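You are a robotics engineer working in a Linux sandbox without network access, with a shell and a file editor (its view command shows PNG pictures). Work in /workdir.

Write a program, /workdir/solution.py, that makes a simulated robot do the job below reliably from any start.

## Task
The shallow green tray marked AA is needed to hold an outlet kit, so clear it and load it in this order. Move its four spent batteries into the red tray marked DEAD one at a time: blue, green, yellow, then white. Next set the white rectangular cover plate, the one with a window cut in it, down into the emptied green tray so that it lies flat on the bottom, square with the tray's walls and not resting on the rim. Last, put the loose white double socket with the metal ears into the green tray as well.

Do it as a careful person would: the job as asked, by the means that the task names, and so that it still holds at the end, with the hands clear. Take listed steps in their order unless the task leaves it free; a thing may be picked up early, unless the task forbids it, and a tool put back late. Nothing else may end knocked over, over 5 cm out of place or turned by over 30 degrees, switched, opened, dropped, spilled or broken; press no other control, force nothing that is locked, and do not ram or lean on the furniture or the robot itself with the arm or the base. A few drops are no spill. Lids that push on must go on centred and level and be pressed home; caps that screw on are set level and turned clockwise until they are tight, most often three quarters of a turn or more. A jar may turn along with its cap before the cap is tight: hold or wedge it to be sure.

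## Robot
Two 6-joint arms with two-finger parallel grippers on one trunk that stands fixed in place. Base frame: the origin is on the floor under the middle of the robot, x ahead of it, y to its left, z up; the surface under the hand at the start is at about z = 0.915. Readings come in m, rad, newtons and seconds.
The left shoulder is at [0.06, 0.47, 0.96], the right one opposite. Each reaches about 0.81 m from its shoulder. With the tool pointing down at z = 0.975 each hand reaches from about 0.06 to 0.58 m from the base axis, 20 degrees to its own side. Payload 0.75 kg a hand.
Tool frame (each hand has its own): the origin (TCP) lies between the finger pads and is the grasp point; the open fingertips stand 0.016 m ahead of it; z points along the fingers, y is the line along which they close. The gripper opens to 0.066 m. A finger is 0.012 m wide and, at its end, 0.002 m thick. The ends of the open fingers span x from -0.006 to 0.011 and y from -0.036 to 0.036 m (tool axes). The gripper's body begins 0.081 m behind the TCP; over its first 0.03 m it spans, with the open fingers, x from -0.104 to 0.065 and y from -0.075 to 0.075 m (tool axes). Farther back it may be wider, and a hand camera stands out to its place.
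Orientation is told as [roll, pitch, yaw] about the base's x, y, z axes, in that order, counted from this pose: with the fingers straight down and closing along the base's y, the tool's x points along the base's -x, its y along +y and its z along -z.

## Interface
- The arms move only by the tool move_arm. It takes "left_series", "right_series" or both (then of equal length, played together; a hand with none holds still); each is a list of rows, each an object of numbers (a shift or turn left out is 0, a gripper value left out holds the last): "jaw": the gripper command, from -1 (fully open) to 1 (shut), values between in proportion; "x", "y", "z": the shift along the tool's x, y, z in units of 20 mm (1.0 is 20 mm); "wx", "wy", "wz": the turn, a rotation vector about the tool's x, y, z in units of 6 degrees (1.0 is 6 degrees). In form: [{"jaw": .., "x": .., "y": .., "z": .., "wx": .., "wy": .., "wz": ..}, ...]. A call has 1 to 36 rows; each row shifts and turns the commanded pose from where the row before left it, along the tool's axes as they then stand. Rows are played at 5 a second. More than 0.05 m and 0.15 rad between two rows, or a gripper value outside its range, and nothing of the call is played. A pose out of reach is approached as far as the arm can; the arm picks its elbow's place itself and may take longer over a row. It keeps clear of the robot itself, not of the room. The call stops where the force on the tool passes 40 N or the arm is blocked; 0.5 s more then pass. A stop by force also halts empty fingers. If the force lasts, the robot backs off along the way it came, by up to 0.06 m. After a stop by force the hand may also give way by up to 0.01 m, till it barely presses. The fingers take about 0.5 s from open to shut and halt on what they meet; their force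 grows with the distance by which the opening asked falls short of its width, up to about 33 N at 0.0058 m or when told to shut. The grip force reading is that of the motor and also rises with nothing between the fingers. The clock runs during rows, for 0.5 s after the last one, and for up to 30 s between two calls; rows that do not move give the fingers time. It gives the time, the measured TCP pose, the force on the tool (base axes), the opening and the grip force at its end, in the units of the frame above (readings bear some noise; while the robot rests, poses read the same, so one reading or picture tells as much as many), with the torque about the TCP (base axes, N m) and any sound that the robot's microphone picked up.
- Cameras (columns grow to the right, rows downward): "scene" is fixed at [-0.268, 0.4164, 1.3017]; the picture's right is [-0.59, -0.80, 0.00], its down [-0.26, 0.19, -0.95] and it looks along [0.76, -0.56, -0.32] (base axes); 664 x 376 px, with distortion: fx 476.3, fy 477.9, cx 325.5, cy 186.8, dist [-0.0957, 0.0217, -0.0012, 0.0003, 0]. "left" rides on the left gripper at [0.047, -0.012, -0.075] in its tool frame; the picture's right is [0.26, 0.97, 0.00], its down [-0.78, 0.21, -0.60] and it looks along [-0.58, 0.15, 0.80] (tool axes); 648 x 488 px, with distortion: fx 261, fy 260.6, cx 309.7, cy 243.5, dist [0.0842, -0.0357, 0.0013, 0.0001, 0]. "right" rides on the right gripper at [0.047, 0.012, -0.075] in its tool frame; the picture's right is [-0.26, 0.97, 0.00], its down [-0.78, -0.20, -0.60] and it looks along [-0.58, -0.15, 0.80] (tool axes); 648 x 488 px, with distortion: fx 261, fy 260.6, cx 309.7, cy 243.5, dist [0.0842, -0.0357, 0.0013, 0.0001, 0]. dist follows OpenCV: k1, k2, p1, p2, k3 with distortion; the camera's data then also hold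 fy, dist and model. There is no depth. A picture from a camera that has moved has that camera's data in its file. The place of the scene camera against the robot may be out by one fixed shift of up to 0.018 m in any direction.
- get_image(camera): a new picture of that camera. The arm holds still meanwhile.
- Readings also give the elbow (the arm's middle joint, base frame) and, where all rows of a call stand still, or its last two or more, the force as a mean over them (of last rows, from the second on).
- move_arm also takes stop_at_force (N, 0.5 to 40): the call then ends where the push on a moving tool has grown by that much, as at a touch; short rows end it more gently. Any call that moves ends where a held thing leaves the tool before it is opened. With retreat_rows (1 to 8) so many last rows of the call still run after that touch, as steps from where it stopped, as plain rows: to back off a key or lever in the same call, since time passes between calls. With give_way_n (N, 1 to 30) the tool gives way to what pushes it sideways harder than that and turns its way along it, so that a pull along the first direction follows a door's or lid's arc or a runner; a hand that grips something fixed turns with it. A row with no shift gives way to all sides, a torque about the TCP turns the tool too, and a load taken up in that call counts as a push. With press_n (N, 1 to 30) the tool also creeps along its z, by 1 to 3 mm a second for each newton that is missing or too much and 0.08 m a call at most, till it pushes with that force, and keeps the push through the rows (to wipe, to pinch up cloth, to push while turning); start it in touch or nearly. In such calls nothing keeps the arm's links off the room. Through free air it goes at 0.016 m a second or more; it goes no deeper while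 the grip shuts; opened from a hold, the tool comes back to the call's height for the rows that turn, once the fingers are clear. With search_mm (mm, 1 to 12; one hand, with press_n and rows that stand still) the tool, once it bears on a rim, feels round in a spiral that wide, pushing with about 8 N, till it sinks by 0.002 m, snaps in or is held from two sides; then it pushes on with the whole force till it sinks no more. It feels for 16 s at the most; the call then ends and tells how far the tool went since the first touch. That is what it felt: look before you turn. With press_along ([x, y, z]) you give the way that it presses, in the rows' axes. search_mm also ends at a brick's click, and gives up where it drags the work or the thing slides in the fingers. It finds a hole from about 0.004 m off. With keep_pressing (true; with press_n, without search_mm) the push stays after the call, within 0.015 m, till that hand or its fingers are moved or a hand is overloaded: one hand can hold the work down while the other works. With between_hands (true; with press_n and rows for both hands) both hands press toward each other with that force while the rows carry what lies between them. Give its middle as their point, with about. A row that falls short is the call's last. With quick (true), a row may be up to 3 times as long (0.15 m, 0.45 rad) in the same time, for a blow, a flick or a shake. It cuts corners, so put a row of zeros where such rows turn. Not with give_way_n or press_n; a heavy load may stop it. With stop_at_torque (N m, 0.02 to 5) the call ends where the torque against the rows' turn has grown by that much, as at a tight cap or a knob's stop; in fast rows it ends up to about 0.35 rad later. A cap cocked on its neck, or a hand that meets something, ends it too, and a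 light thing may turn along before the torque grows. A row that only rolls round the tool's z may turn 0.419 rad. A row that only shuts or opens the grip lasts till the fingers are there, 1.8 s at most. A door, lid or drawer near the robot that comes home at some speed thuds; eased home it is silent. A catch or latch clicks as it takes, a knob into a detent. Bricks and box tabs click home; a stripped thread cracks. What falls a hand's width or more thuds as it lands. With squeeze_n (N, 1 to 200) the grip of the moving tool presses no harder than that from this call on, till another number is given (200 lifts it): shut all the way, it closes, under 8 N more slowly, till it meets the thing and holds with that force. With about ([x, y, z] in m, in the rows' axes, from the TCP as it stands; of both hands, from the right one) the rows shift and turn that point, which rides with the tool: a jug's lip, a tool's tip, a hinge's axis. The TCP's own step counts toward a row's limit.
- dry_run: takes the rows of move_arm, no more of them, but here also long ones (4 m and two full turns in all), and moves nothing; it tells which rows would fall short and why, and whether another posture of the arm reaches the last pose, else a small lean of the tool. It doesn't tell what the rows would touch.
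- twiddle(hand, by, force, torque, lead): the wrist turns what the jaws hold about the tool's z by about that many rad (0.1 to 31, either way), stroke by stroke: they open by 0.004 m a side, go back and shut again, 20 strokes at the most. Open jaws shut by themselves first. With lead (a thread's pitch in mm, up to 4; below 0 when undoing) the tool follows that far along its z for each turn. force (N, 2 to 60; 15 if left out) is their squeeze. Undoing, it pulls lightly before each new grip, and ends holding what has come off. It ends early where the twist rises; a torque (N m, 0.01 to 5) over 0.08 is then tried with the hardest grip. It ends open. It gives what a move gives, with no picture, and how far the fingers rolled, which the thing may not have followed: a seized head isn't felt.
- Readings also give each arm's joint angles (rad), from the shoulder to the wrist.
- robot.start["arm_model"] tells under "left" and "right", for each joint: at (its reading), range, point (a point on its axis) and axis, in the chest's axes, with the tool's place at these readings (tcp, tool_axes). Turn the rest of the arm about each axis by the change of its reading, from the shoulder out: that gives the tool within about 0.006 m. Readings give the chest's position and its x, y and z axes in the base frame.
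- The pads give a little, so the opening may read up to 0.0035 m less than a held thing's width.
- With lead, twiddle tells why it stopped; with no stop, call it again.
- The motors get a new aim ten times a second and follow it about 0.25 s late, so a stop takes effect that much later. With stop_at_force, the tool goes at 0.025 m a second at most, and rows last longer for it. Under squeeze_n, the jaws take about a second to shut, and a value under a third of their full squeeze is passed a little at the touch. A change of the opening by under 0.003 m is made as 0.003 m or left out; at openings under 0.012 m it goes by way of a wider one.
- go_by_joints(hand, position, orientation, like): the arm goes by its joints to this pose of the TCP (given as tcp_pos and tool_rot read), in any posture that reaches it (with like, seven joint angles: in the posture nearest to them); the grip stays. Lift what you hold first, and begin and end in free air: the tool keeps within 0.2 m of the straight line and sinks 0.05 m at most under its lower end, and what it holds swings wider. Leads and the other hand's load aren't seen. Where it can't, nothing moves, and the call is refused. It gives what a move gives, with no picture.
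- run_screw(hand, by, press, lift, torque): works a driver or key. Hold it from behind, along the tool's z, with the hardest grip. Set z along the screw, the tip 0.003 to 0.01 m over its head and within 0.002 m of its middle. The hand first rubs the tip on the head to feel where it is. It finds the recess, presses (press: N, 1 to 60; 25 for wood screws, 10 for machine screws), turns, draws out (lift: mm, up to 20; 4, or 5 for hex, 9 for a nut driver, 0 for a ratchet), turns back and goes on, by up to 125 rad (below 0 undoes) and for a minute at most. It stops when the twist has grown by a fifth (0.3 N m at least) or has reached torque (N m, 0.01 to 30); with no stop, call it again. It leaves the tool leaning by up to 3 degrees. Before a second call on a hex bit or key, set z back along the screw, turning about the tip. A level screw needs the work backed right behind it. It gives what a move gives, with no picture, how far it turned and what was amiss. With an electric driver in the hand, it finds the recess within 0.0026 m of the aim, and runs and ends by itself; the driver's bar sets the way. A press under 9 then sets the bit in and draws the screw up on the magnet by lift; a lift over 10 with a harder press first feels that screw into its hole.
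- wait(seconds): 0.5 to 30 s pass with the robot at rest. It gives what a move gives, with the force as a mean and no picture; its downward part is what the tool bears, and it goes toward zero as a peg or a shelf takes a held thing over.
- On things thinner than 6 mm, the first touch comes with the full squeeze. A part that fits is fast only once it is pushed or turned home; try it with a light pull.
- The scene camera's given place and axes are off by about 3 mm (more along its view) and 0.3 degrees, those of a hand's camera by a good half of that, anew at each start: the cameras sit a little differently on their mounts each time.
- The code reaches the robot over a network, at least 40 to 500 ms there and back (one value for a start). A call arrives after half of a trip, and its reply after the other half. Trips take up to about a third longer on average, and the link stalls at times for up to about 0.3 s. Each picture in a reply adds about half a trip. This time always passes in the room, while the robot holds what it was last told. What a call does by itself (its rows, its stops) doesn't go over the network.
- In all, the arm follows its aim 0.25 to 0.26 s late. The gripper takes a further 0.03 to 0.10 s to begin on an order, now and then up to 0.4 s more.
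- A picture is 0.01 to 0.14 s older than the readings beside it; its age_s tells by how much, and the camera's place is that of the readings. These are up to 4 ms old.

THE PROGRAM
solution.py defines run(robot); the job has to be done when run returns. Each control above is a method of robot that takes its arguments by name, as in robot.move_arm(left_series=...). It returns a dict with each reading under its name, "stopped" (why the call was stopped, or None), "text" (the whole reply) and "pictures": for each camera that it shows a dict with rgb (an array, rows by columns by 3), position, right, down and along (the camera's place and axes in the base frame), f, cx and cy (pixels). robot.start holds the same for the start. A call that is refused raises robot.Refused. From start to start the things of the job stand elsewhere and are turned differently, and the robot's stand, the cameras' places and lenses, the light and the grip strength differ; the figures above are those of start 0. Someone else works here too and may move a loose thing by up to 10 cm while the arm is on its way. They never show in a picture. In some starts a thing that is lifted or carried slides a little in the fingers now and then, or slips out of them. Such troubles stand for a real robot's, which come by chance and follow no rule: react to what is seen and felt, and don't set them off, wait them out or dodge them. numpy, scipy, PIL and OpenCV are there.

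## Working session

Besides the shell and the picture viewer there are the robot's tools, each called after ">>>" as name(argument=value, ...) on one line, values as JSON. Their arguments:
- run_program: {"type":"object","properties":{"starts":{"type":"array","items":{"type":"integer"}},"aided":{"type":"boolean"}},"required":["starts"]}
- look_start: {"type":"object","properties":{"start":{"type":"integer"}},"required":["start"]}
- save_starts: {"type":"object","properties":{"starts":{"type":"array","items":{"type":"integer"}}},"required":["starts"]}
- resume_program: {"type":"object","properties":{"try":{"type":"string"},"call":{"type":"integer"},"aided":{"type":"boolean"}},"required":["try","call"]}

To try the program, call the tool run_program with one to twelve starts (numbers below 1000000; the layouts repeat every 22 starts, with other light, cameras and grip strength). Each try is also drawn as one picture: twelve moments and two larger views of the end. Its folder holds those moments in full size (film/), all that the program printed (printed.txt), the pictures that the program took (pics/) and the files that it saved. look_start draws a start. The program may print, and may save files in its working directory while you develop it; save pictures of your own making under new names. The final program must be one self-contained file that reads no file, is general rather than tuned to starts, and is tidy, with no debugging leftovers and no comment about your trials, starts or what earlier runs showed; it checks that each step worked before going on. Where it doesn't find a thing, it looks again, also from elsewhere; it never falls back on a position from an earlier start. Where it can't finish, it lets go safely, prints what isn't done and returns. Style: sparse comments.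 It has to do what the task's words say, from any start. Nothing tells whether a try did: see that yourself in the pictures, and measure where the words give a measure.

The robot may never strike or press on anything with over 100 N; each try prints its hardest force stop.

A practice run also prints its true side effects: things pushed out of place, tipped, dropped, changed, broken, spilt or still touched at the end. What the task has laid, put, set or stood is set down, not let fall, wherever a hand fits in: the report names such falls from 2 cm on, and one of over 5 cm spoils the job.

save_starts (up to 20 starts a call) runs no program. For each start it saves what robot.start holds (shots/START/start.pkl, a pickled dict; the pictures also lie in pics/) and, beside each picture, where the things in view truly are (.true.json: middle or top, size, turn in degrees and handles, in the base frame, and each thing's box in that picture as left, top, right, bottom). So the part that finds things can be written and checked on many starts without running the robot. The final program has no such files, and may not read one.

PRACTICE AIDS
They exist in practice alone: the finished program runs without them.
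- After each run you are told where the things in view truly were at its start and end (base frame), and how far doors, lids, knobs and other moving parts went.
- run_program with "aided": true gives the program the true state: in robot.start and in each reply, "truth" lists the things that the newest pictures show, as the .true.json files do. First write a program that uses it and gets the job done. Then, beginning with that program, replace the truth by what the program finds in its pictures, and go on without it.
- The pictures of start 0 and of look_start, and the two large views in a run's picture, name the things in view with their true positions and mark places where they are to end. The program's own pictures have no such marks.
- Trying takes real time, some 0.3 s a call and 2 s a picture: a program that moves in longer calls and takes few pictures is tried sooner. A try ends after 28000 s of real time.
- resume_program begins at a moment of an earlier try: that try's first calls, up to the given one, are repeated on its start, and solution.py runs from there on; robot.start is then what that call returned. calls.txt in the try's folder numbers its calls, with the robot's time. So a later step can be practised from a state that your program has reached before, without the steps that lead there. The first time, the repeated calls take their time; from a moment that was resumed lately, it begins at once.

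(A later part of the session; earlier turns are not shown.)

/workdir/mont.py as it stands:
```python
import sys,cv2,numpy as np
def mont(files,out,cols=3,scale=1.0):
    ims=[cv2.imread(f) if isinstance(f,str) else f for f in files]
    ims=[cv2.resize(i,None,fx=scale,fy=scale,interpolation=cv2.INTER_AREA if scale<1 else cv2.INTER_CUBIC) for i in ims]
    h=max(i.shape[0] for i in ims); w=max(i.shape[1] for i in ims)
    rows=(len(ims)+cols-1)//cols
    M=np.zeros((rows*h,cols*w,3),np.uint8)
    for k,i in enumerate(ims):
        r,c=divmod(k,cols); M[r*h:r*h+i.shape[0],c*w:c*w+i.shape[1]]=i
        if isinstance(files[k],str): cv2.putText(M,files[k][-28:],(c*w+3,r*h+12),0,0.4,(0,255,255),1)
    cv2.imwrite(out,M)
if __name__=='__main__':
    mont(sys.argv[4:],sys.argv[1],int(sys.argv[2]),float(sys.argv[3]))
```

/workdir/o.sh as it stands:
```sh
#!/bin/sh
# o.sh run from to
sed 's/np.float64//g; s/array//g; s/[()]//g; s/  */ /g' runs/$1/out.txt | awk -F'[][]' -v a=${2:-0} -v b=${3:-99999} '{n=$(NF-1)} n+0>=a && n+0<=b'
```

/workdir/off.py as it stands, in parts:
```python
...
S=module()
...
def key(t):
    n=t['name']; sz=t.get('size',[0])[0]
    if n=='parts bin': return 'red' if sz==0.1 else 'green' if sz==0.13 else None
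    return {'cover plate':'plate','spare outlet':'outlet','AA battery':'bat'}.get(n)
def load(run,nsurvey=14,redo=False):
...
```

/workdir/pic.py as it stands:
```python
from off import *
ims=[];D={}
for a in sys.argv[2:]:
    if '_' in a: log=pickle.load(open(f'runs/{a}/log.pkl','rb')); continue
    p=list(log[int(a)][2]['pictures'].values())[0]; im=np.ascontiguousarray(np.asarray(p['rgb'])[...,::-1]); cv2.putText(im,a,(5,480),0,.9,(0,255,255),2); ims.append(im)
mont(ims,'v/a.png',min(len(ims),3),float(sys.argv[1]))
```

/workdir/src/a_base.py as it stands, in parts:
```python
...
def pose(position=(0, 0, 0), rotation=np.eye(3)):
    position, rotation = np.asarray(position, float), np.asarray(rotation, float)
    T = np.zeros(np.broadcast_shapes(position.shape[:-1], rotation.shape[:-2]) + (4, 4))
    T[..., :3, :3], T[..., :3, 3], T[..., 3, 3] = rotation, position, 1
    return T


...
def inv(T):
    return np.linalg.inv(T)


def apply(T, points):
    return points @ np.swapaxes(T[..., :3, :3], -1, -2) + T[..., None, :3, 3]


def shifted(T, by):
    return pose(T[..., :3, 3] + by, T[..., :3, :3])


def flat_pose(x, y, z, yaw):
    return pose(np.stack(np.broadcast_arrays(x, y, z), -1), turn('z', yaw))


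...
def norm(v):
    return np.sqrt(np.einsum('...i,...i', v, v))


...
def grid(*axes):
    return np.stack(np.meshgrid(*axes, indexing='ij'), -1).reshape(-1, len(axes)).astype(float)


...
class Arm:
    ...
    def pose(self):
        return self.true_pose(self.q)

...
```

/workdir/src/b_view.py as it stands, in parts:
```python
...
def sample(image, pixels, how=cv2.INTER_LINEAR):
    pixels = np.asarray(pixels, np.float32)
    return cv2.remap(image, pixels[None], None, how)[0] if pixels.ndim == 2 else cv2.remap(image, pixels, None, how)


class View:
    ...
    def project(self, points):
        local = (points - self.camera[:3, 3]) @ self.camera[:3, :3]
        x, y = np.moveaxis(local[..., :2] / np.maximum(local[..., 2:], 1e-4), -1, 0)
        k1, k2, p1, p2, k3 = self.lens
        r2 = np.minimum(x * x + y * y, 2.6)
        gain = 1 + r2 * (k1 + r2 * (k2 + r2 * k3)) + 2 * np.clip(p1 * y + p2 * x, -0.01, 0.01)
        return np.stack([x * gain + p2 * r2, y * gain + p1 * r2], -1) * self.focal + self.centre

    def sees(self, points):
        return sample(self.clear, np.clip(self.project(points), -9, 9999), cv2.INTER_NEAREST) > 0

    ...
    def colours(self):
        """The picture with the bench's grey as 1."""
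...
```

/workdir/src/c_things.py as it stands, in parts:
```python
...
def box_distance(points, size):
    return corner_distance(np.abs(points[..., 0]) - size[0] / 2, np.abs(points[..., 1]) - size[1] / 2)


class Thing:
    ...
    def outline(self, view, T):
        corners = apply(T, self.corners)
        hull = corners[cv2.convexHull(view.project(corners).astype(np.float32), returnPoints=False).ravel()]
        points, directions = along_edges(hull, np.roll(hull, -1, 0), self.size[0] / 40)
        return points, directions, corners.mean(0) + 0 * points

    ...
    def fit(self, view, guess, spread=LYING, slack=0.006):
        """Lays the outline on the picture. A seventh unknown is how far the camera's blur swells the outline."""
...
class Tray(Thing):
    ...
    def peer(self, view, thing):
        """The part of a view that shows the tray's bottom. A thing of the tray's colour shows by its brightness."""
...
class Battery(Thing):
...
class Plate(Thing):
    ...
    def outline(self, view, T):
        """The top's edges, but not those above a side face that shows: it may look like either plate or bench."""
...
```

```bash
cd /workdir && export OMP_NUM_THREADS=1 && ls runs/010_start21/film/ && python3 - <<'E'
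import pickle,numpy as np
log=pickle.load(open('runs/010_start21/log.pkl','rb'))
for i in range(46,59):
    k,a,o=log[i]
    if 'right_tcp_pos' in o: print(i,k,round(o['time'],1),o['right_tcp_pos'],o['right_tool_rot'],o['right_ft_force'],o['right_ft_torque'],o['right_joint angles'],o['right_elbow'],list(o.get('pictures',{})))
E
python3 pic.py 0.8 010_start21 49 62 121
```

```text
00_0s.png
01_29s.png
02_71s.png
03_113s.png
04_145s.png
05_190s.png
06_241s.png
07_307s.png
08_391s.png
09_548s.png
10_675s.png
11_823s.png
47 move_arm 103.9 [0.4202, 0.1423, 0.986] [0.037, -0.861, 0.89] [-14.4, -27.7, -5.8] [0.13, -0.01, 0.02] [1.066, 0.82, 0.0, 0.766, -0.15, 0.703, 0.229] [0.186, -0.2421, 1.121] []
48 move_arm 105.2 [0.4205, 0.1439, 0.9843] [0.044, -0.862, 0.883] [-14.1, -26.3, -3.9] [0.05, 0.0, 0.02] [1.066, 0.829, 0.0, 0.757, -0.147, 0.703, 0.23] [0.186, -0.241, 1.1188] []
50 move_arm 107.0 [0.4186, 0.1459, 0.9835] [0.04, -0.869, 0.892] [18.2, 32.5, 3.3] [-0.32, 0.24, -0.05] [1.07, 0.827, 0.0, 0.768, -0.152, 0.688, 0.232] [0.1848, -0.2411, 1.119] []
51 move_arm 110.2 [0.4216, 0.1503, 0.9745] [0.021, -0.885, 0.923] [-9.8, -13.1, 13.9] [-0.58, -0.24, -0.23] [1.068, 0.848, 0.0, 0.763, -0.152, 0.654, 0.211] [0.1871, -0.2382, 1.1139] []
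52 move_arm 112.7 [0.4224, 0.1507, 0.9747] [0.025, -0.888, 0.923] [-1.6, 3.0, 15.7] [-0.13, -0.62, -0.02] [1.066, 0.85, 0.0, 0.764, -0.143, 0.648, 0.204] [0.1879, -0.238, 1.113] []
53 move_arm 115.3 [0.4224, 0.1504, 0.9749] [0.028, -0.886, 0.92] [-2.2, -2.6, 15.0] [-0.28, -0.26, 0.13] [1.066, 0.85, 0.0, 0.763, -0.141, 0.651, 0.204] [0.1879, -0.238, 1.113] []
54 move_arm 119.9 [0.4241, 0.1515, 0.9744] [0.019, -0.902, 0.921] [-8.9, -12.1, 14.8] [-0.13, -0.55, -0.05] [1.066, 0.85, 0.0, 0.773, -0.162, 0.628, 0.22] [0.1879, -0.238, 1.113] []
55 move_arm 124.0 [0.4243, 0.1514, 0.9745] [0.025, -0.904, 0.92] [-0.5, -0.4, 18.8] [-0.24, -0.76, 0.02] [1.065, 0.848, 0.0, 0.775, -0.152, 0.623, 0.213] [0.188, -0.239, 1.1141] []
56 move_arm 128.6 [0.4249, 0.1513, 0.9746] [0.029, -0.911, 0.913] [5.7, 14.1, 24.5] [-0.57, -0.23, -0.09] [1.065, 0.846, 0.0, 0.782, -0.159, 0.613, 0.223] [0.188, -0.239, 1.1141] []
57 move_arm 130.8 [0.42, 0.1459, 0.9891] [0.05, -0.871, 0.888] [-2.5, -7.1, -9.1] [0.28, -0.07, 0.02] [1.066, 0.829, 0.0, 0.747, -0.131, 0.703, 0.215] [0.186, -0.241, 1.1191] []
58 move_arm 133.2 [0.3448, 0.1289, 1.0161] [0.096, -0.803, 1.019] [12.6, 26.4, 2.9] [-0.33, 0.09, -0.03] [1.121, 0.604, 0.0, 1.028, 0.035, 0.703, 0.044] [0.1562, -0.272, 1.173] []
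```

View /workdir/v/a.png

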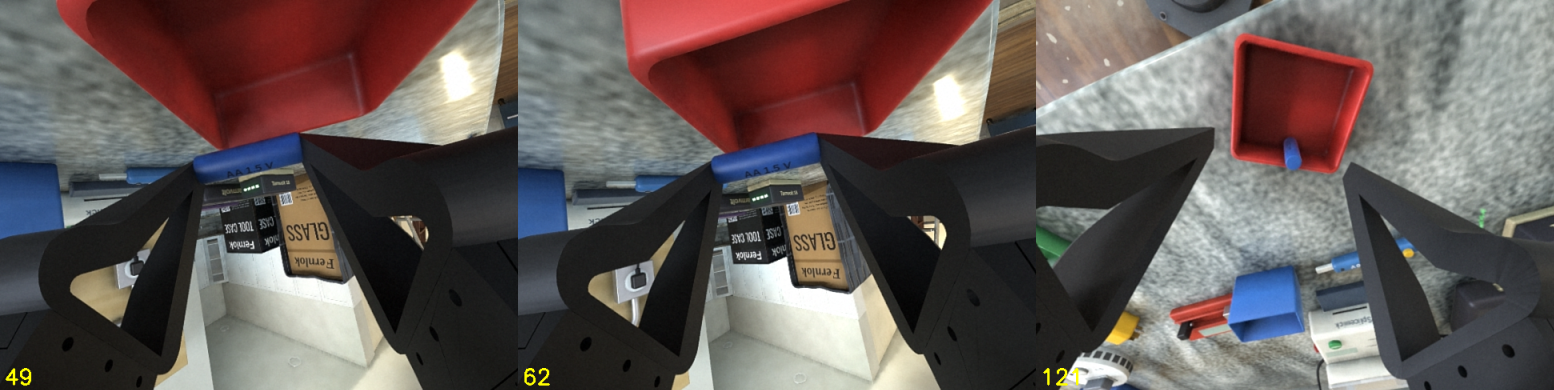

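View /workdir/runs/010_start21/film.png

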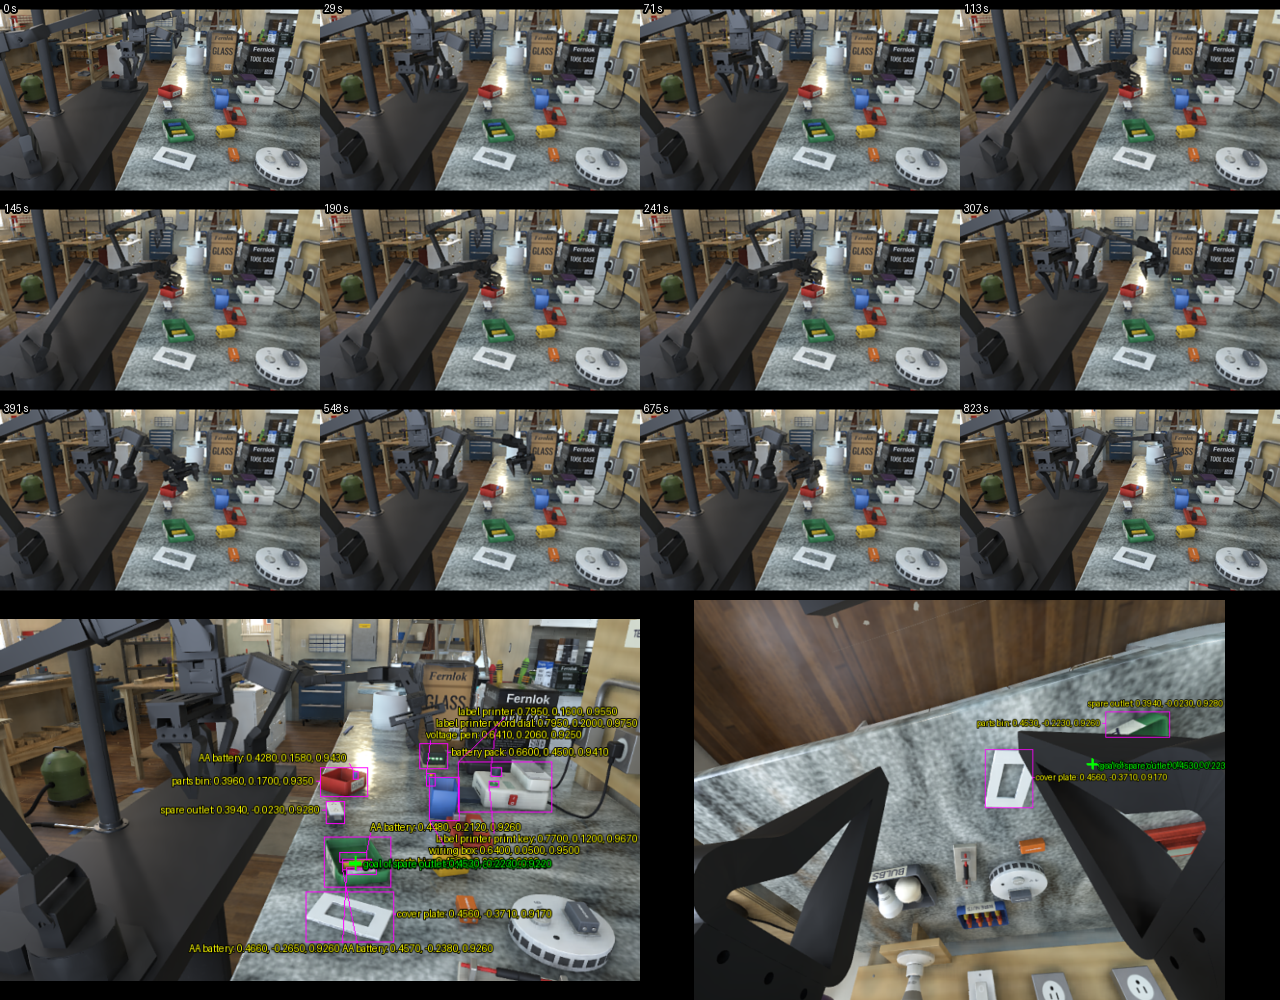

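```bash
cd /workdir && ./o.sh 010_start8 30 145 | cut -c1-130 | grep -v "#view\|socket\|plate\|#find.*tray" | head -100; python3 pic.py 0.8 010_start8 37 59 62 68 80 113
```

```text
#calibration 0.20242011056340758 [31]
#find blue battery 1.0, 0.98, [0.451 , 0.0475, 0.926 ], 80.7, 0.0 [33]
#find green battery 1.0, 0.87, [0.4789, 0.0429, 0.926 ], 80.1, 0.0 [33]
#find yellow battery 1.0, 1.0, [0.5064, 0.0385, 0.926 ], 80.8, 0.0 [33]
#find white battery 1.0, 0.98, [0.5342, 0.0344, 0.926 ], 80.8, 0.0 [33]
#pick blue battery left 3.7 w 0.048 0.0556 lean 12 [[ 0.97 0.7 0.26 0.48 -0.48 -0.14]] [33]
#follow blue battery 1.0 0.99 [0.2 0.4 0. ] [36]
#near [-0.8 0.6 -2.6] [42]
#lower 0 [-0.6 1.1 -2.2] [ 0.2 -0.1 0.3] [43]
#closed 0.0476 [-0.1 1.7 -2.2] [44]
#held 0.59 0.96 [0.1 0.7 0.2] [-0.1 1.1 0.2] [47]
#place red tray [0.4471 0.265 0.9264] 119.8 lean 5 [47]
#held 0.6 0.99 [0. 0.3 0.1] [-0. -0.2 -0.1] [49]
#follow red tray 0.72 0.79 [-0.3 0. 0. ] [49]
#near [-0.7 0.5 -0.5] [51]
#lower 1.0 [-1. 0.8 1. ] [-0.2 0. 0.1] [52]
#find blue battery 1.0, 0.94, [0.4503, 0.2687, 0.926 ], 120.5, 0.0 [57]
#find green battery 1.0, 0.88, [0.4794, 0.0417, 0.926 ], 81.0, 0.0 [59]
#find yellow battery 1.0, 1.0, [0.5072, 0.0376, 0.926 ], 82.0, 0.0 [59]
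#find white battery 1.0, 0.98, [0.5351, 0.0335, 0.926 ], 81.7, 0.0 [59]
#pick green battery left 2.4 w 0.014 0.0245 lean 15 [[-0.57 0.52 0.25 -0.36 -0.07 0.07]] [59]
#follow green battery 1.0 0.0 [ 0.7 -0.1 0. ] [62]
Trying again: the green battery has moved. [62]
#find green battery 1.0, 0.76, [0.4822, 0.0373, 0.9174], 74.7, 15.3 [65]
#find yellow battery 1.0, 1.0, [0.5071, 0.0367, 0.926 ], 82.0, 0.0 [65]
#find white battery 1.0, 0.9, [0.5348, 0.0328, 0.926 ], 82.3, 0.0 [65]
#pick green battery left 3.7 w 0.014 0.0219 lean 20 [[-0.92 0.56 -0.18 -0.62 -0.44 -0.28]] [65]
#follow green battery 1.0 0.85 [ 0.9 -0.8 0. ] [68]
#near [-0.3 0. 3.2] [70]
#lower 0 [ 0.2 -0.5 7.8] [-0.5 -0.7 -0.2] [71]
#lower 3.0 [ 0.6 -1. 8. ] [-0.8 -1. -0.1] [72]
#lower 6.0 [ 0.9 -1.2 8.1] [-1. -0.9 -0. ] [73]
Trying again: the fingers did not get round the green battery. [74]
#find green battery 1.0, 0.8, [0.4846, 0.0357, 0.9172], 78.0, 4.0 [77]
#find yellow battery 1.0, 1.0, [0.5081, 0.036 , 0.926 ], 82.4, 0.0 [77]
#find white battery 1.0, 1.0, [0.5357, 0.0329, 0.926 ], 82.3, 0.0 [77]
#pick green battery left 4.6 w 0.014 0.0209 lean 20 [[-1. 0.51 -0.02 -0.72 -0.58 -0.21]] [77]
#follow green battery 1.0 0.92 [ 0.6 -0.3 0. ] [80]
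#near [0.1 0.1 3.9] [82]
#lower 0 [ 0.4 -0. 8.6] [-0.6 -0.7 -0. ] [83]
#lower 3.0 [ 0.9 -0.6 8.5] [-0.8 -0.8 -0.2] [84]
#lower 6.0 [ 1.4 -0.9 8.7] [-0.9 -1.2 0.1] [85]
Trying again: the fingers did not get round the green battery. [86]
#find green battery 1.0, 0.81, [0.4836, 0.0389, 0.926 ], 82.2, 0.0 [89]
#find yellow battery 1.0, 1.0, [0.5091, 0.0353, 0.926 ], 81.9, 0.0 [89]
#find white battery 1.0, 1.0, [0.537 , 0.0314, 0.926 ], 82.0, 0.0 [89]
#pick green battery left 3.0 w 0.048 0.0566 lean 11 [[ 0.01 0.36 0.24 -0.45 -0.34 0. ]] [89]
#follow green battery 1.0 0.9 [-0.7 0.3 0. ] [92]
#near [-0.9 0.3 -1.2] [94]
#lower 0 [-1. -0.2 -0.5] [-5.1 -4.9 0. ] [95]
#closed 0.0476 [-1.1 0.3 -0.5] [96]
#held 0.69 0.97 [ 1.9 -0.4 -2.3] [0. 0.3 1.9] [99]
#find blue battery 1.0, 0.52, [0.4498, 0.2695, 0.926 ], 120.0, 0.0 [99]
#place red tray [0.4882 0.2927 0.9258] 121.6 lean 3 [99]
#held 0.64 1.0 [-0.7 -0.8 -1. ] [-0.2 -0.4 -1. ] [101]
#follow red tray 0.58 1.0 [-0.8 -0. 0. ] [101]
#near [-0.2 0.1 0.3] [102]
#lower 1.0 [ 0.1 -0.2 -0.7] [-0. -0.1 -0. ] [103]
#find green battery 1.0, 0.88, [0.4838, 0.2893, 0.926 ], 121.1, 0.0 [108]
#find blue battery 1.0, 0.91, [0.4498, 0.2689, 0.926 ], 120.9, 0.0 [108]
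#find yellow battery 1.0, 1.0, [0.5096, 0.0349, 0.926 ], 82.2, 0.0 [110]
#find white battery 1.0, 0.98, [0.5376, 0.031 , 0.926 ], 82.1, 0.0 [110]
#pick yellow battery left 5.3 w 0.014 0.0256 lean 22 [[-1. 0.71 0.38 -0.49 0.09 0.48]] [110]
#follow yellow battery 1.0 0.0 [-0.4 0.2 0. ] [113]
Trying again: the yellow battery has moved. [113]
#find yellow battery 1.0, 1.0, [0.5092, 0.0351, 0.926 ], 82.0, 0.0 [116]
#find white battery 1.0, 1.0, [0.5371, 0.0312, 0.926 ], 82.1, 0.0 [116]
#pick yellow battery left 5.4 w 0.014 0.0261 lean 23 [[-0.79 0.57 0.38 -0.54 0.16 0.3 ]] [116]
#follow yellow battery 1.0 0.0 [0.2 0. 0. ] [119]
Trying again: the yellow battery has moved. [119]
#find yellow battery 1.0, 1.0, [0.5094, 0.0352, 0.926 ], 82.3, 0.0 [122]
#find white battery 1.0, 0.98, [0.5372, 0.0314, 0.926 ], 82.3, 0.0 [122]
#pick yellow battery left 5.3 w 0.014 0.0255 lean 23 [[-0.57 0.28 0.39 -0.49 0.07 0.42]] [122]
#follow yellow battery 1.0 0.0 [ 0.1 -0.1 0. ] [125]
Trying again: the yellow battery has moved. [125]
#find yellow battery 1.0, 1.0, [0.5092, 0.0349, 0.926 ], 82.3, 0.0 [128]
#find white battery 1.0, 0.95, [0.5369, 0.0317, 0.926 ], 82.5, 0.0 [128]
#pick yellow battery left 5.4 w 0.014 0.0261 lean 22 [[-0.94 0.33 0.35 -0.54 0.16 0.31]] [128]
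#follow yellow battery 1.0 0.0 [0.1 0.4 0. ] [131]
Trying again: the yellow battery has moved. [131]
#find yellow battery 1.0, 0.98, [0.5093, 0.0346, 0.926 ], 82.4, 0.0 [134]
#find white battery 1.0, 0.98, [0.5371, 0.0316, 0.926 ], 82.3, 0.0 [134]
#pick yellow battery left 5.3 w 0.048 0.0599 lean 18 [[ 0. 0.41 0.39 -0.52 0.12 0.43]] [134]
#follow yellow battery 1.0 1.0 [-0.1 0.9 0. ] [137]
#near [-0.2 1.6 -1.8] [140]
#lower 0 [ 0. 0.2 -0.6] [-5.3 -5.3 -0.3] [142]
#closed 0.0476 [ 0.1 0.4 -1.1] [143]Traceback (most recent call last):
  File "/workdir/pic.py", line 5, in <module>
    p=list(log[int(a)][2]['pictures'].values())[0]; im=np.ascontiguousarray(np.asarray(p['rgb'])[...,::-1]); cv2.putText(im,a,(5,480),0,.9,(0,255,255),2); ims.append(im)
      ~~~~~~~~~~~~~~~~~~~~~~~~~~~~~~~~~~~~~~~~~^^^
IndexError: list index out of range
```

View /workdir/v/a.png

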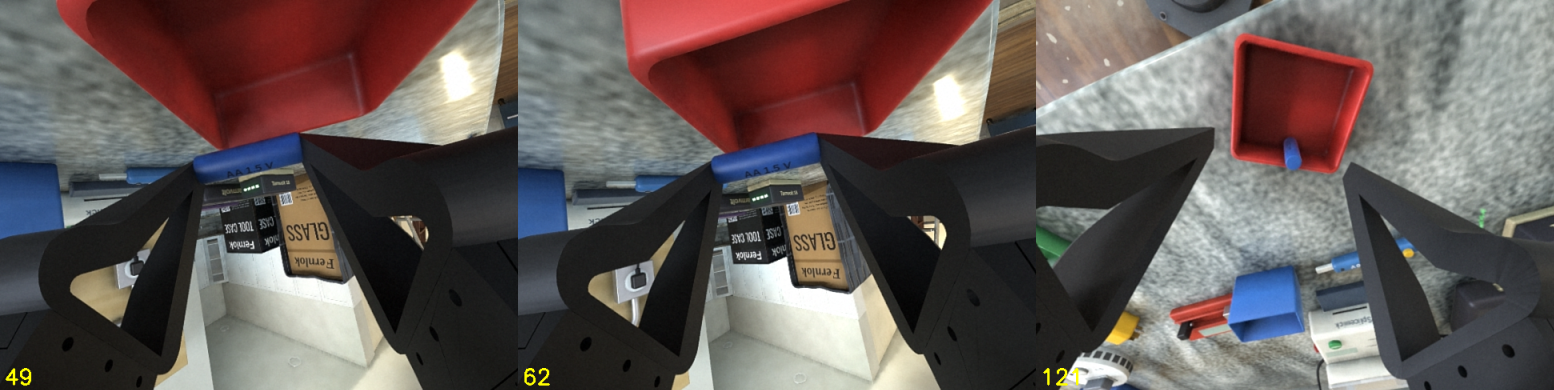

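```bash
cd /workdir && python3 pic.py 0.8 010_start8 59 62 65 113 010_start3 275 303; python3 - <<'E'
import pickle,numpy as np
log=pickle.load(open('runs/010_start8/log.pkl','rb'))
for i in list(range(91,98))+list(range(136,144)):
    k,a,o=log[i]
    if 'left_tcp_pos' in o: print(i,len(a['left_series']),round(o['time'],1),o['left_tcp_pos'],o['left_tool_rot'],o['left_ft_force'],o['left_joint angles'])
E
```

```text
91 4 199.8 [0.4771, 0.0321, 0.9724] [-0.01, -0.381, -0.152] [-15.0, 16.7, -3.4] [0.89, 0.745, 0.0, 0.766, -0.25, 1.344, 0.756]
93 4 202.0 [0.4776, 0.0331, 0.9633] [-0.002, -0.367, -0.14] [-2.9, 3.7, 2.2] [0.888, 0.759, 0.0, 0.766, -0.251, 1.347, 0.77]
94 7 204.2 [0.4815, 0.0338, 0.9462] [0.005, -0.358, -0.141] [-2.6, 0.5, 4.4] [0.881, 0.782, 0.0, 0.78, -0.25, 1.321, 0.77]
95 4 205.8 [0.4816, 0.0333, 0.9418] [0.012, -0.347, -0.143] [-3.3, 3.4, 2.7] [0.881, 0.801, 0.0, 0.757, -0.248, 1.337, 0.768]
96 3 207.5 [0.4815, 0.0337, 0.9418] [0.016, -0.346, -0.145] [-16.5, 21.0, -0.7] [0.881, 0.801, 0.0, 0.756, -0.248, 1.34, 0.766]
97 9 210.3 [0.4803, 0.0356, 0.9832] [-0.025, -0.394, -0.129] [2.2, -1.7, -8.0] [0.883, 0.73, 0.0, 0.763, -0.253, 1.347, 0.766]
136 6 303.6 [0.4958, 0.0289, 0.9705] [0.011, -0.484, -0.15] [-2.2, 2.6, 3.5] [0.895, 0.763, 0.0, 0.77, -0.344, 1.267, 0.792]
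138 4 305.7 [0.4985, 0.0275, 0.9643] [0.012, -0.482, -0.15] [-9.7, 10.5, -0.2] [0.894, 0.78, 0.0, 0.756, -0.344, 1.264, 0.792]
139 3 307.1 [0.4994, 0.0287, 0.9639] [0.017, -0.478, -0.162] [6.8, -8.2, 1.3] [0.89, 0.78, 0.0, 0.757, -0.34, 1.265, 0.778]
140 6 309.1 [0.5061, 0.0304, 0.9474] [0.023, -0.471, -0.157] [-16.8, 19.1, -2.9] [0.88, 0.808, 0.0, 0.759, -0.342, 1.243, 0.782]
141 3 310.8 [0.5055, 0.0294, 0.9485] [0.025, -0.476, -0.159] [17.1, -21.1, 1.1] [0.883, 0.808, 0.0, 0.757, -0.347, 1.243, 0.787]
142 5 312.6 [0.5062, 0.029, 0.9436] [0.021, -0.473, -0.166] [2.1, -3.4, 5.9] [0.88, 0.81, 0.0, 0.77, -0.34, 1.227, 0.78]
143 3 314.4 [0.5063, 0.0291, 0.9431] [0.023, -0.473, -0.166] [-5.4, 5.5, 3.5] [0.88, 0.81, 0.0, 0.77, -0.34, 1.227, 0.78]
```

View /workdir/v/a.png

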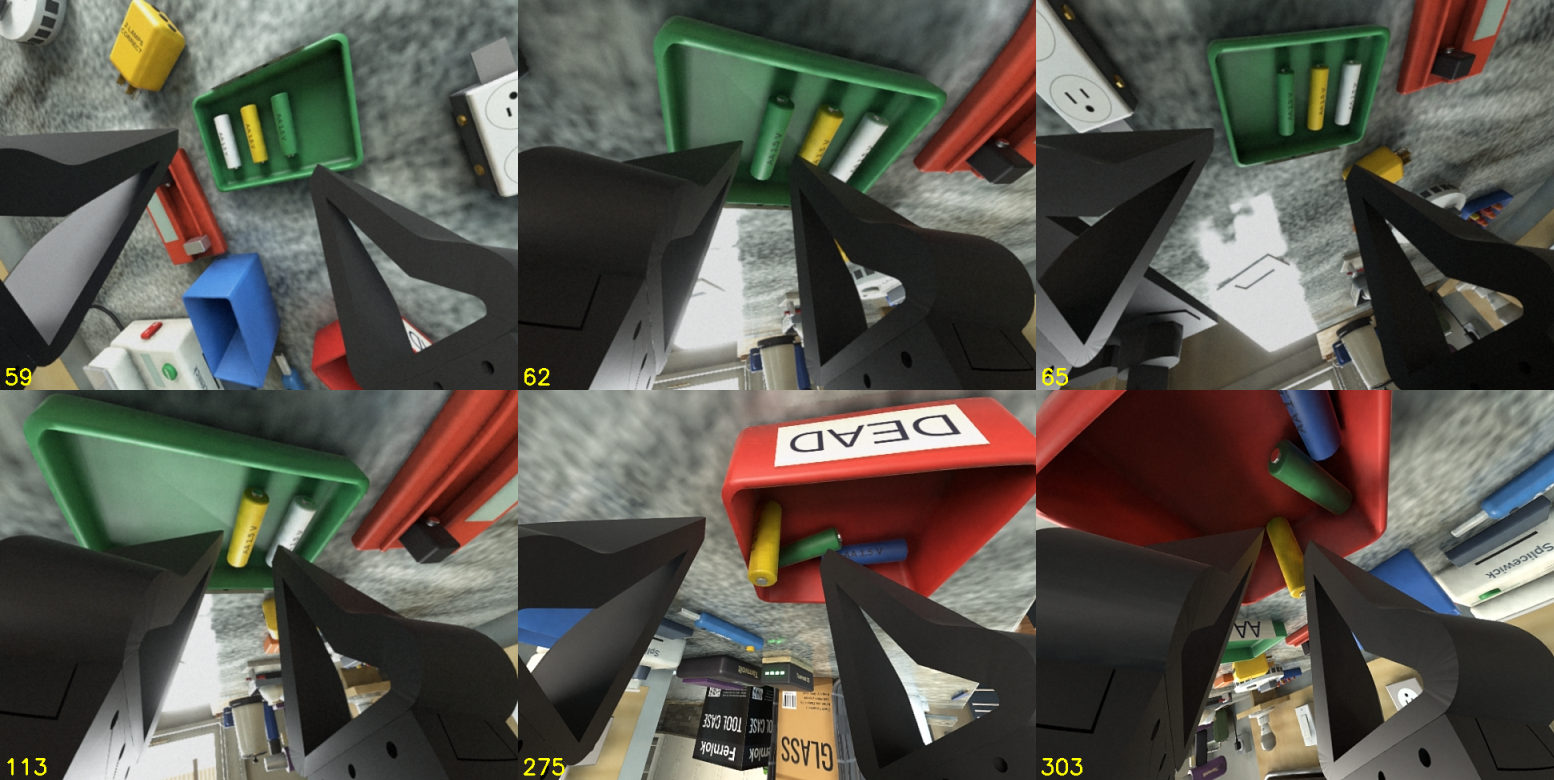

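```bash
cd /workdir && export OMP_NUM_THREADS=1 && cat t10.py && python3 - <<'E'
import pickle
log=pickle.load(open('runs/010_start8/log.pkl','rb'))
print([t for t in log[59][2]['truth'] if t['name']=='AA battery'][:2])
E
```

```text
from off import *
RUNS=sys.argv[1:] or ['008_start3','008_start8','008_start4','008_start21','007_start2']
B=[S.Battery(c) for c in ('blue','green','yellow','white')]
ims=[]
for r in RUNS:
    arms,views,log=load(r)
    for vi,v in enumerate(views):
        g=[t for t in v.truth if key(t)=='green']
        if not g: continue
        G=S.flat_pose(*g[0]['centre'],np.radians(g[0]['yaw']))
        d=(v.camera-G)[:3,3]
        if S.norm(d)>.26: continue
        tr=S.Tray('g','green',(.13,.09,.022)); G=tr.pose=tr.fit(v,G).pose; v0=v
        for k,th in enumerate(B):
            v=tr.peer(v0,th)
            Tt=G@S.flat_pose(-.042+.028*k,0,0,np.pi/2)
            if v.sees(th.outline(v,Tt)[0]).mean()<.7: continue
            fs=[th.fit(v,T,slack=.004) for T in th.candidates(v,G[:2,3]-.09,G[:2,3]+.09,S.BENCH+.004,6)]
            fs=[f for f in fs if (np.abs(S.apply(S.inv(G)@f.pose,th.corners)[:,:2])<[.062,.042]).all()]
            ok=[S.norm((f.pose-Tt)[:2,3])<.006 for f in fs]
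            tp=max([f for f,o in zip(fs,ok) if o],key=lambda f:f.score,default=None); fp=max([f for f,o in zip(fs,ok) if not o],key=lambda f:f.score,default=None)
            if tp is None or tp.fit<.75 or (fp and fp.fit>.55) or k==1:
                print(r,vi,th.name,'elev %.0f'%np.degrees(np.arcsin(S.unit(d)[2])),'d %.2f'%S.norm(d),tp and (round(tp.seen,2).item(),round(tp.fit,2).item(),((tp.pose-Tt)[:2,3]*1000).round(1)),'fp',fp and (round(fp.seen,2).item(),round(fp.fit,2).item()))
[{'name': 'AA battery', 'centre': [0.45, 0.269, 0.926], 'size': [0.048, 0.014, 0.014], 'yaw': 120.0, 'tilt': 63, 'foot_top_z': [0.917, 0.935]}, {'name': 'AA battery', 'centre': [0.479, 0.042, 0.926], 'size': [0.048, 0.014, 0.014], 'yaw': 82.0, 'tilt': 12, 'foot_top_z': [0.918, 0.934]}]
```

```bash
cd /workdir && export OMP_NUM_THREADS=1 && cat > bats.py <<'E'
"""Battery sightings with truth from aided logs."""
from off import *
COL=('blue','green','yellow','white')
def cases(runs,upto=260):
    for r in runs:
        arms,views,log=load(r); known=None
        for v in views:
            if v.call>upto: break
            bs=[t for t in v.truth if key(t)=='bat']
            if len(bs)==4: known=[np.array(t['centre']) for t in bs]
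            if known is None: continue
            for n,size in (('green',(.13,.09,.022)),('red',(.1,.09,.04))):
                g=[t for t in v.truth if key(t)==n]
                if not g: continue
                G=S.flat_pose(*g[0]['centre'],np.radians(g[0]['yaw']))
                if S.norm((v.camera-G)[:3,3])>.24: continue
                tr=S.Tray(n,n,size); f=tr.fit(v,G); tr.pose=f.pose
                if f.seen<.4 or f.fit<.6: continue
                for t in bs:
                    d=[np.linalg.norm(k-t['centre']) for k in known]
                    T=tr.pose@S.inv(G)@S.flat_pose(*t['centre'],np.radians(t['yaw']))
                    if min(d)<.006 and abs(t['centre'][2]-.926)<.002 and S.box_distance((S.inv(tr.pose)@T)[:2,3],tr.inside)<0:
                        th=S.Battery(COL[int(np.argmin(d))])
                        if tr.peer(v,S.Battery('blue')).sees(th.outline(v,T)[0]).mean()>.7: yield r,v,tr,th,T
E
cat > t17.py <<'E'
from bats import *
R=[]
for r,v,tr,th,T in cases(sys.argv[2:]):
    axis=S.apply(T,S.grid(np.linspace(-.02,.02,15),[0],[0]))
    rgb=np.median(S.sample(v.colours(),v.project(axis))[v.sees(axis)],0)
    out={}
    if th.paint=='green' and tr.paint=='green':
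        part=tr.peer(v,th); c=v.colours(); r_,g_,b_=cv2.split(c); L=c**2.2
        F={'now':part.features['green'],'lin':np.log(np.maximum(L[...,1]-L[...,0],0)+.03),'lin2':np.log(np.maximum(L[...,1]-(L[...,0]+L[...,2])/2,0)+.03),
           'gam':2*np.log(np.maximum(g_-r_,0)+.05),'gb':np.log(np.maximum(L[...,1]+2*L[...,2]-3*L[...,0],0)+.03),'mix':2*np.log(np.maximum(g_+b_-1.5*r_,0)+.1)}
        for n,f in F.items():
            part.features={**part.features,'green':f.astype(np.float32)}
            s=th.fit(part,S.shifted(T,[.001,-.001,0]),slack=.004); out[n]=(s.fit,S.norm((s.pose-T)[:2,3])*1e3)
    R.append((r,v.call,tr.paint,th.paint,rgb,out))
pickle.dump(R,open(sys.argv[1],'wb'))
E
sed -i 's/^R=\[\]$/R=[]; S.Battery.looks_right=lambda *a: True/' t17.py
python3 t17.py v/R1.pkl 010_start0 010_start8 009_start0 008_start3 008_start8 > /dev/null & python3 t17.py v/R2.pkl 010_start3 010_start21 009_start5 008_start4 008_start21 007_start2 >/dev/null; wait
python3 - <<'E'
import pickle,numpy as np
np.set_printoptions(precision=2,suppress=True,linewidth=150)
R=pickle.load(open('v/R1.pkl','rb'))+pickle.load(open('v/R2.pkl','rb'))
for tr in('green','red'):
  for c in ('blue','green','yellow','white'):
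    X=np.array([x[4] for x in R if x[2]==tr and x[3]==c])
    if not len(X): continue
    a,b=(X[:,0]-(X[:,1]+X[:,2])/2),(X[:,1]-X[:,2])*.866
    print(tr,c,len(X),'hue',np.percentile(np.degrees(np.arctan2(b,a))%360,[0,5,50,95,100]).round(),'sat',np.percentile(np.ptp(X,axis=1)/X.max(1),[0,5,50,95,100]),'val',np.percentile(X.max(1),[0,50,100]))
G=[x for x in R if x[5]]
for n in G[0][5]: print(n,len(G),'fit',np.percentile([x[5][n][0] for x in G],[0,5,10,25,50]),'err',np.percentile([x[5][n][1] for x in G],[50,90,100]))
E
```

```text
green blue 36 hue [220. 220. 222. 224. 224.] sat [0.55 0.57 0.65 0.71 0.72] val [0.84 1.24 1.5 ]
green green 52 hue [127. 133. 136. 139. 140.] sat [0.31 0.4  0.48 0.54 0.55] val [0.76 1.01 1.62]
green yellow 65 hue [42. 44. 48. 51. 52.] sat [0.56 0.59 0.76 0.81 0.82] val [1.21 1.71 2.32]
green white 69 hue [  1.   2. 266. 338. 348.] sat [0.01 0.02 0.04 0.16 0.2 ] val [1.33 1.73 2.49]
red blue 62 hue [ 47. 224. 225. 229. 316.] sat [0.05 0.4  0.58 0.62 0.75] val [0.36 0.83 1.48]
red green 45 hue [ 51. 113. 127. 135. 323.] sat [0.07 0.33 0.42 0.46 0.77] val [0.37 0.63 1.9 ]
red yellow 18 hue [ 37.  39.  43. 243. 276.] sat [0.03 0.04 0.79 0.82 0.83] val [0.67 1.24 1.81]
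red white 7 hue [ 18. 100. 340. 357. 359.] sat [0.04 0.04 0.07 0.18 0.22] val [0.9  1.24 1.53]
now 52 fit [0.7  0.74 0.76 0.84 0.89] err [0.75 1.72 2.09]
lin 52 fit [0.75 0.79 0.8  0.87 0.94] err [0.74 1.86 2.63]
lin2 52 fit [0.68 0.79 0.8  0.85 0.94] err [0.71 1.84 2.69]
gam 52 fit [0.76 0.86 0.88 0.93 0.97] err [0.78 1.41 3.49]
gb 52 fit [0.72 0.76 0.84 0.88 0.93] err [0.82 1.86 3.65]
mix 52 fit [0.73 0.79 0.84 0.88 0.94] err [0.82 2.27 3.78]
```

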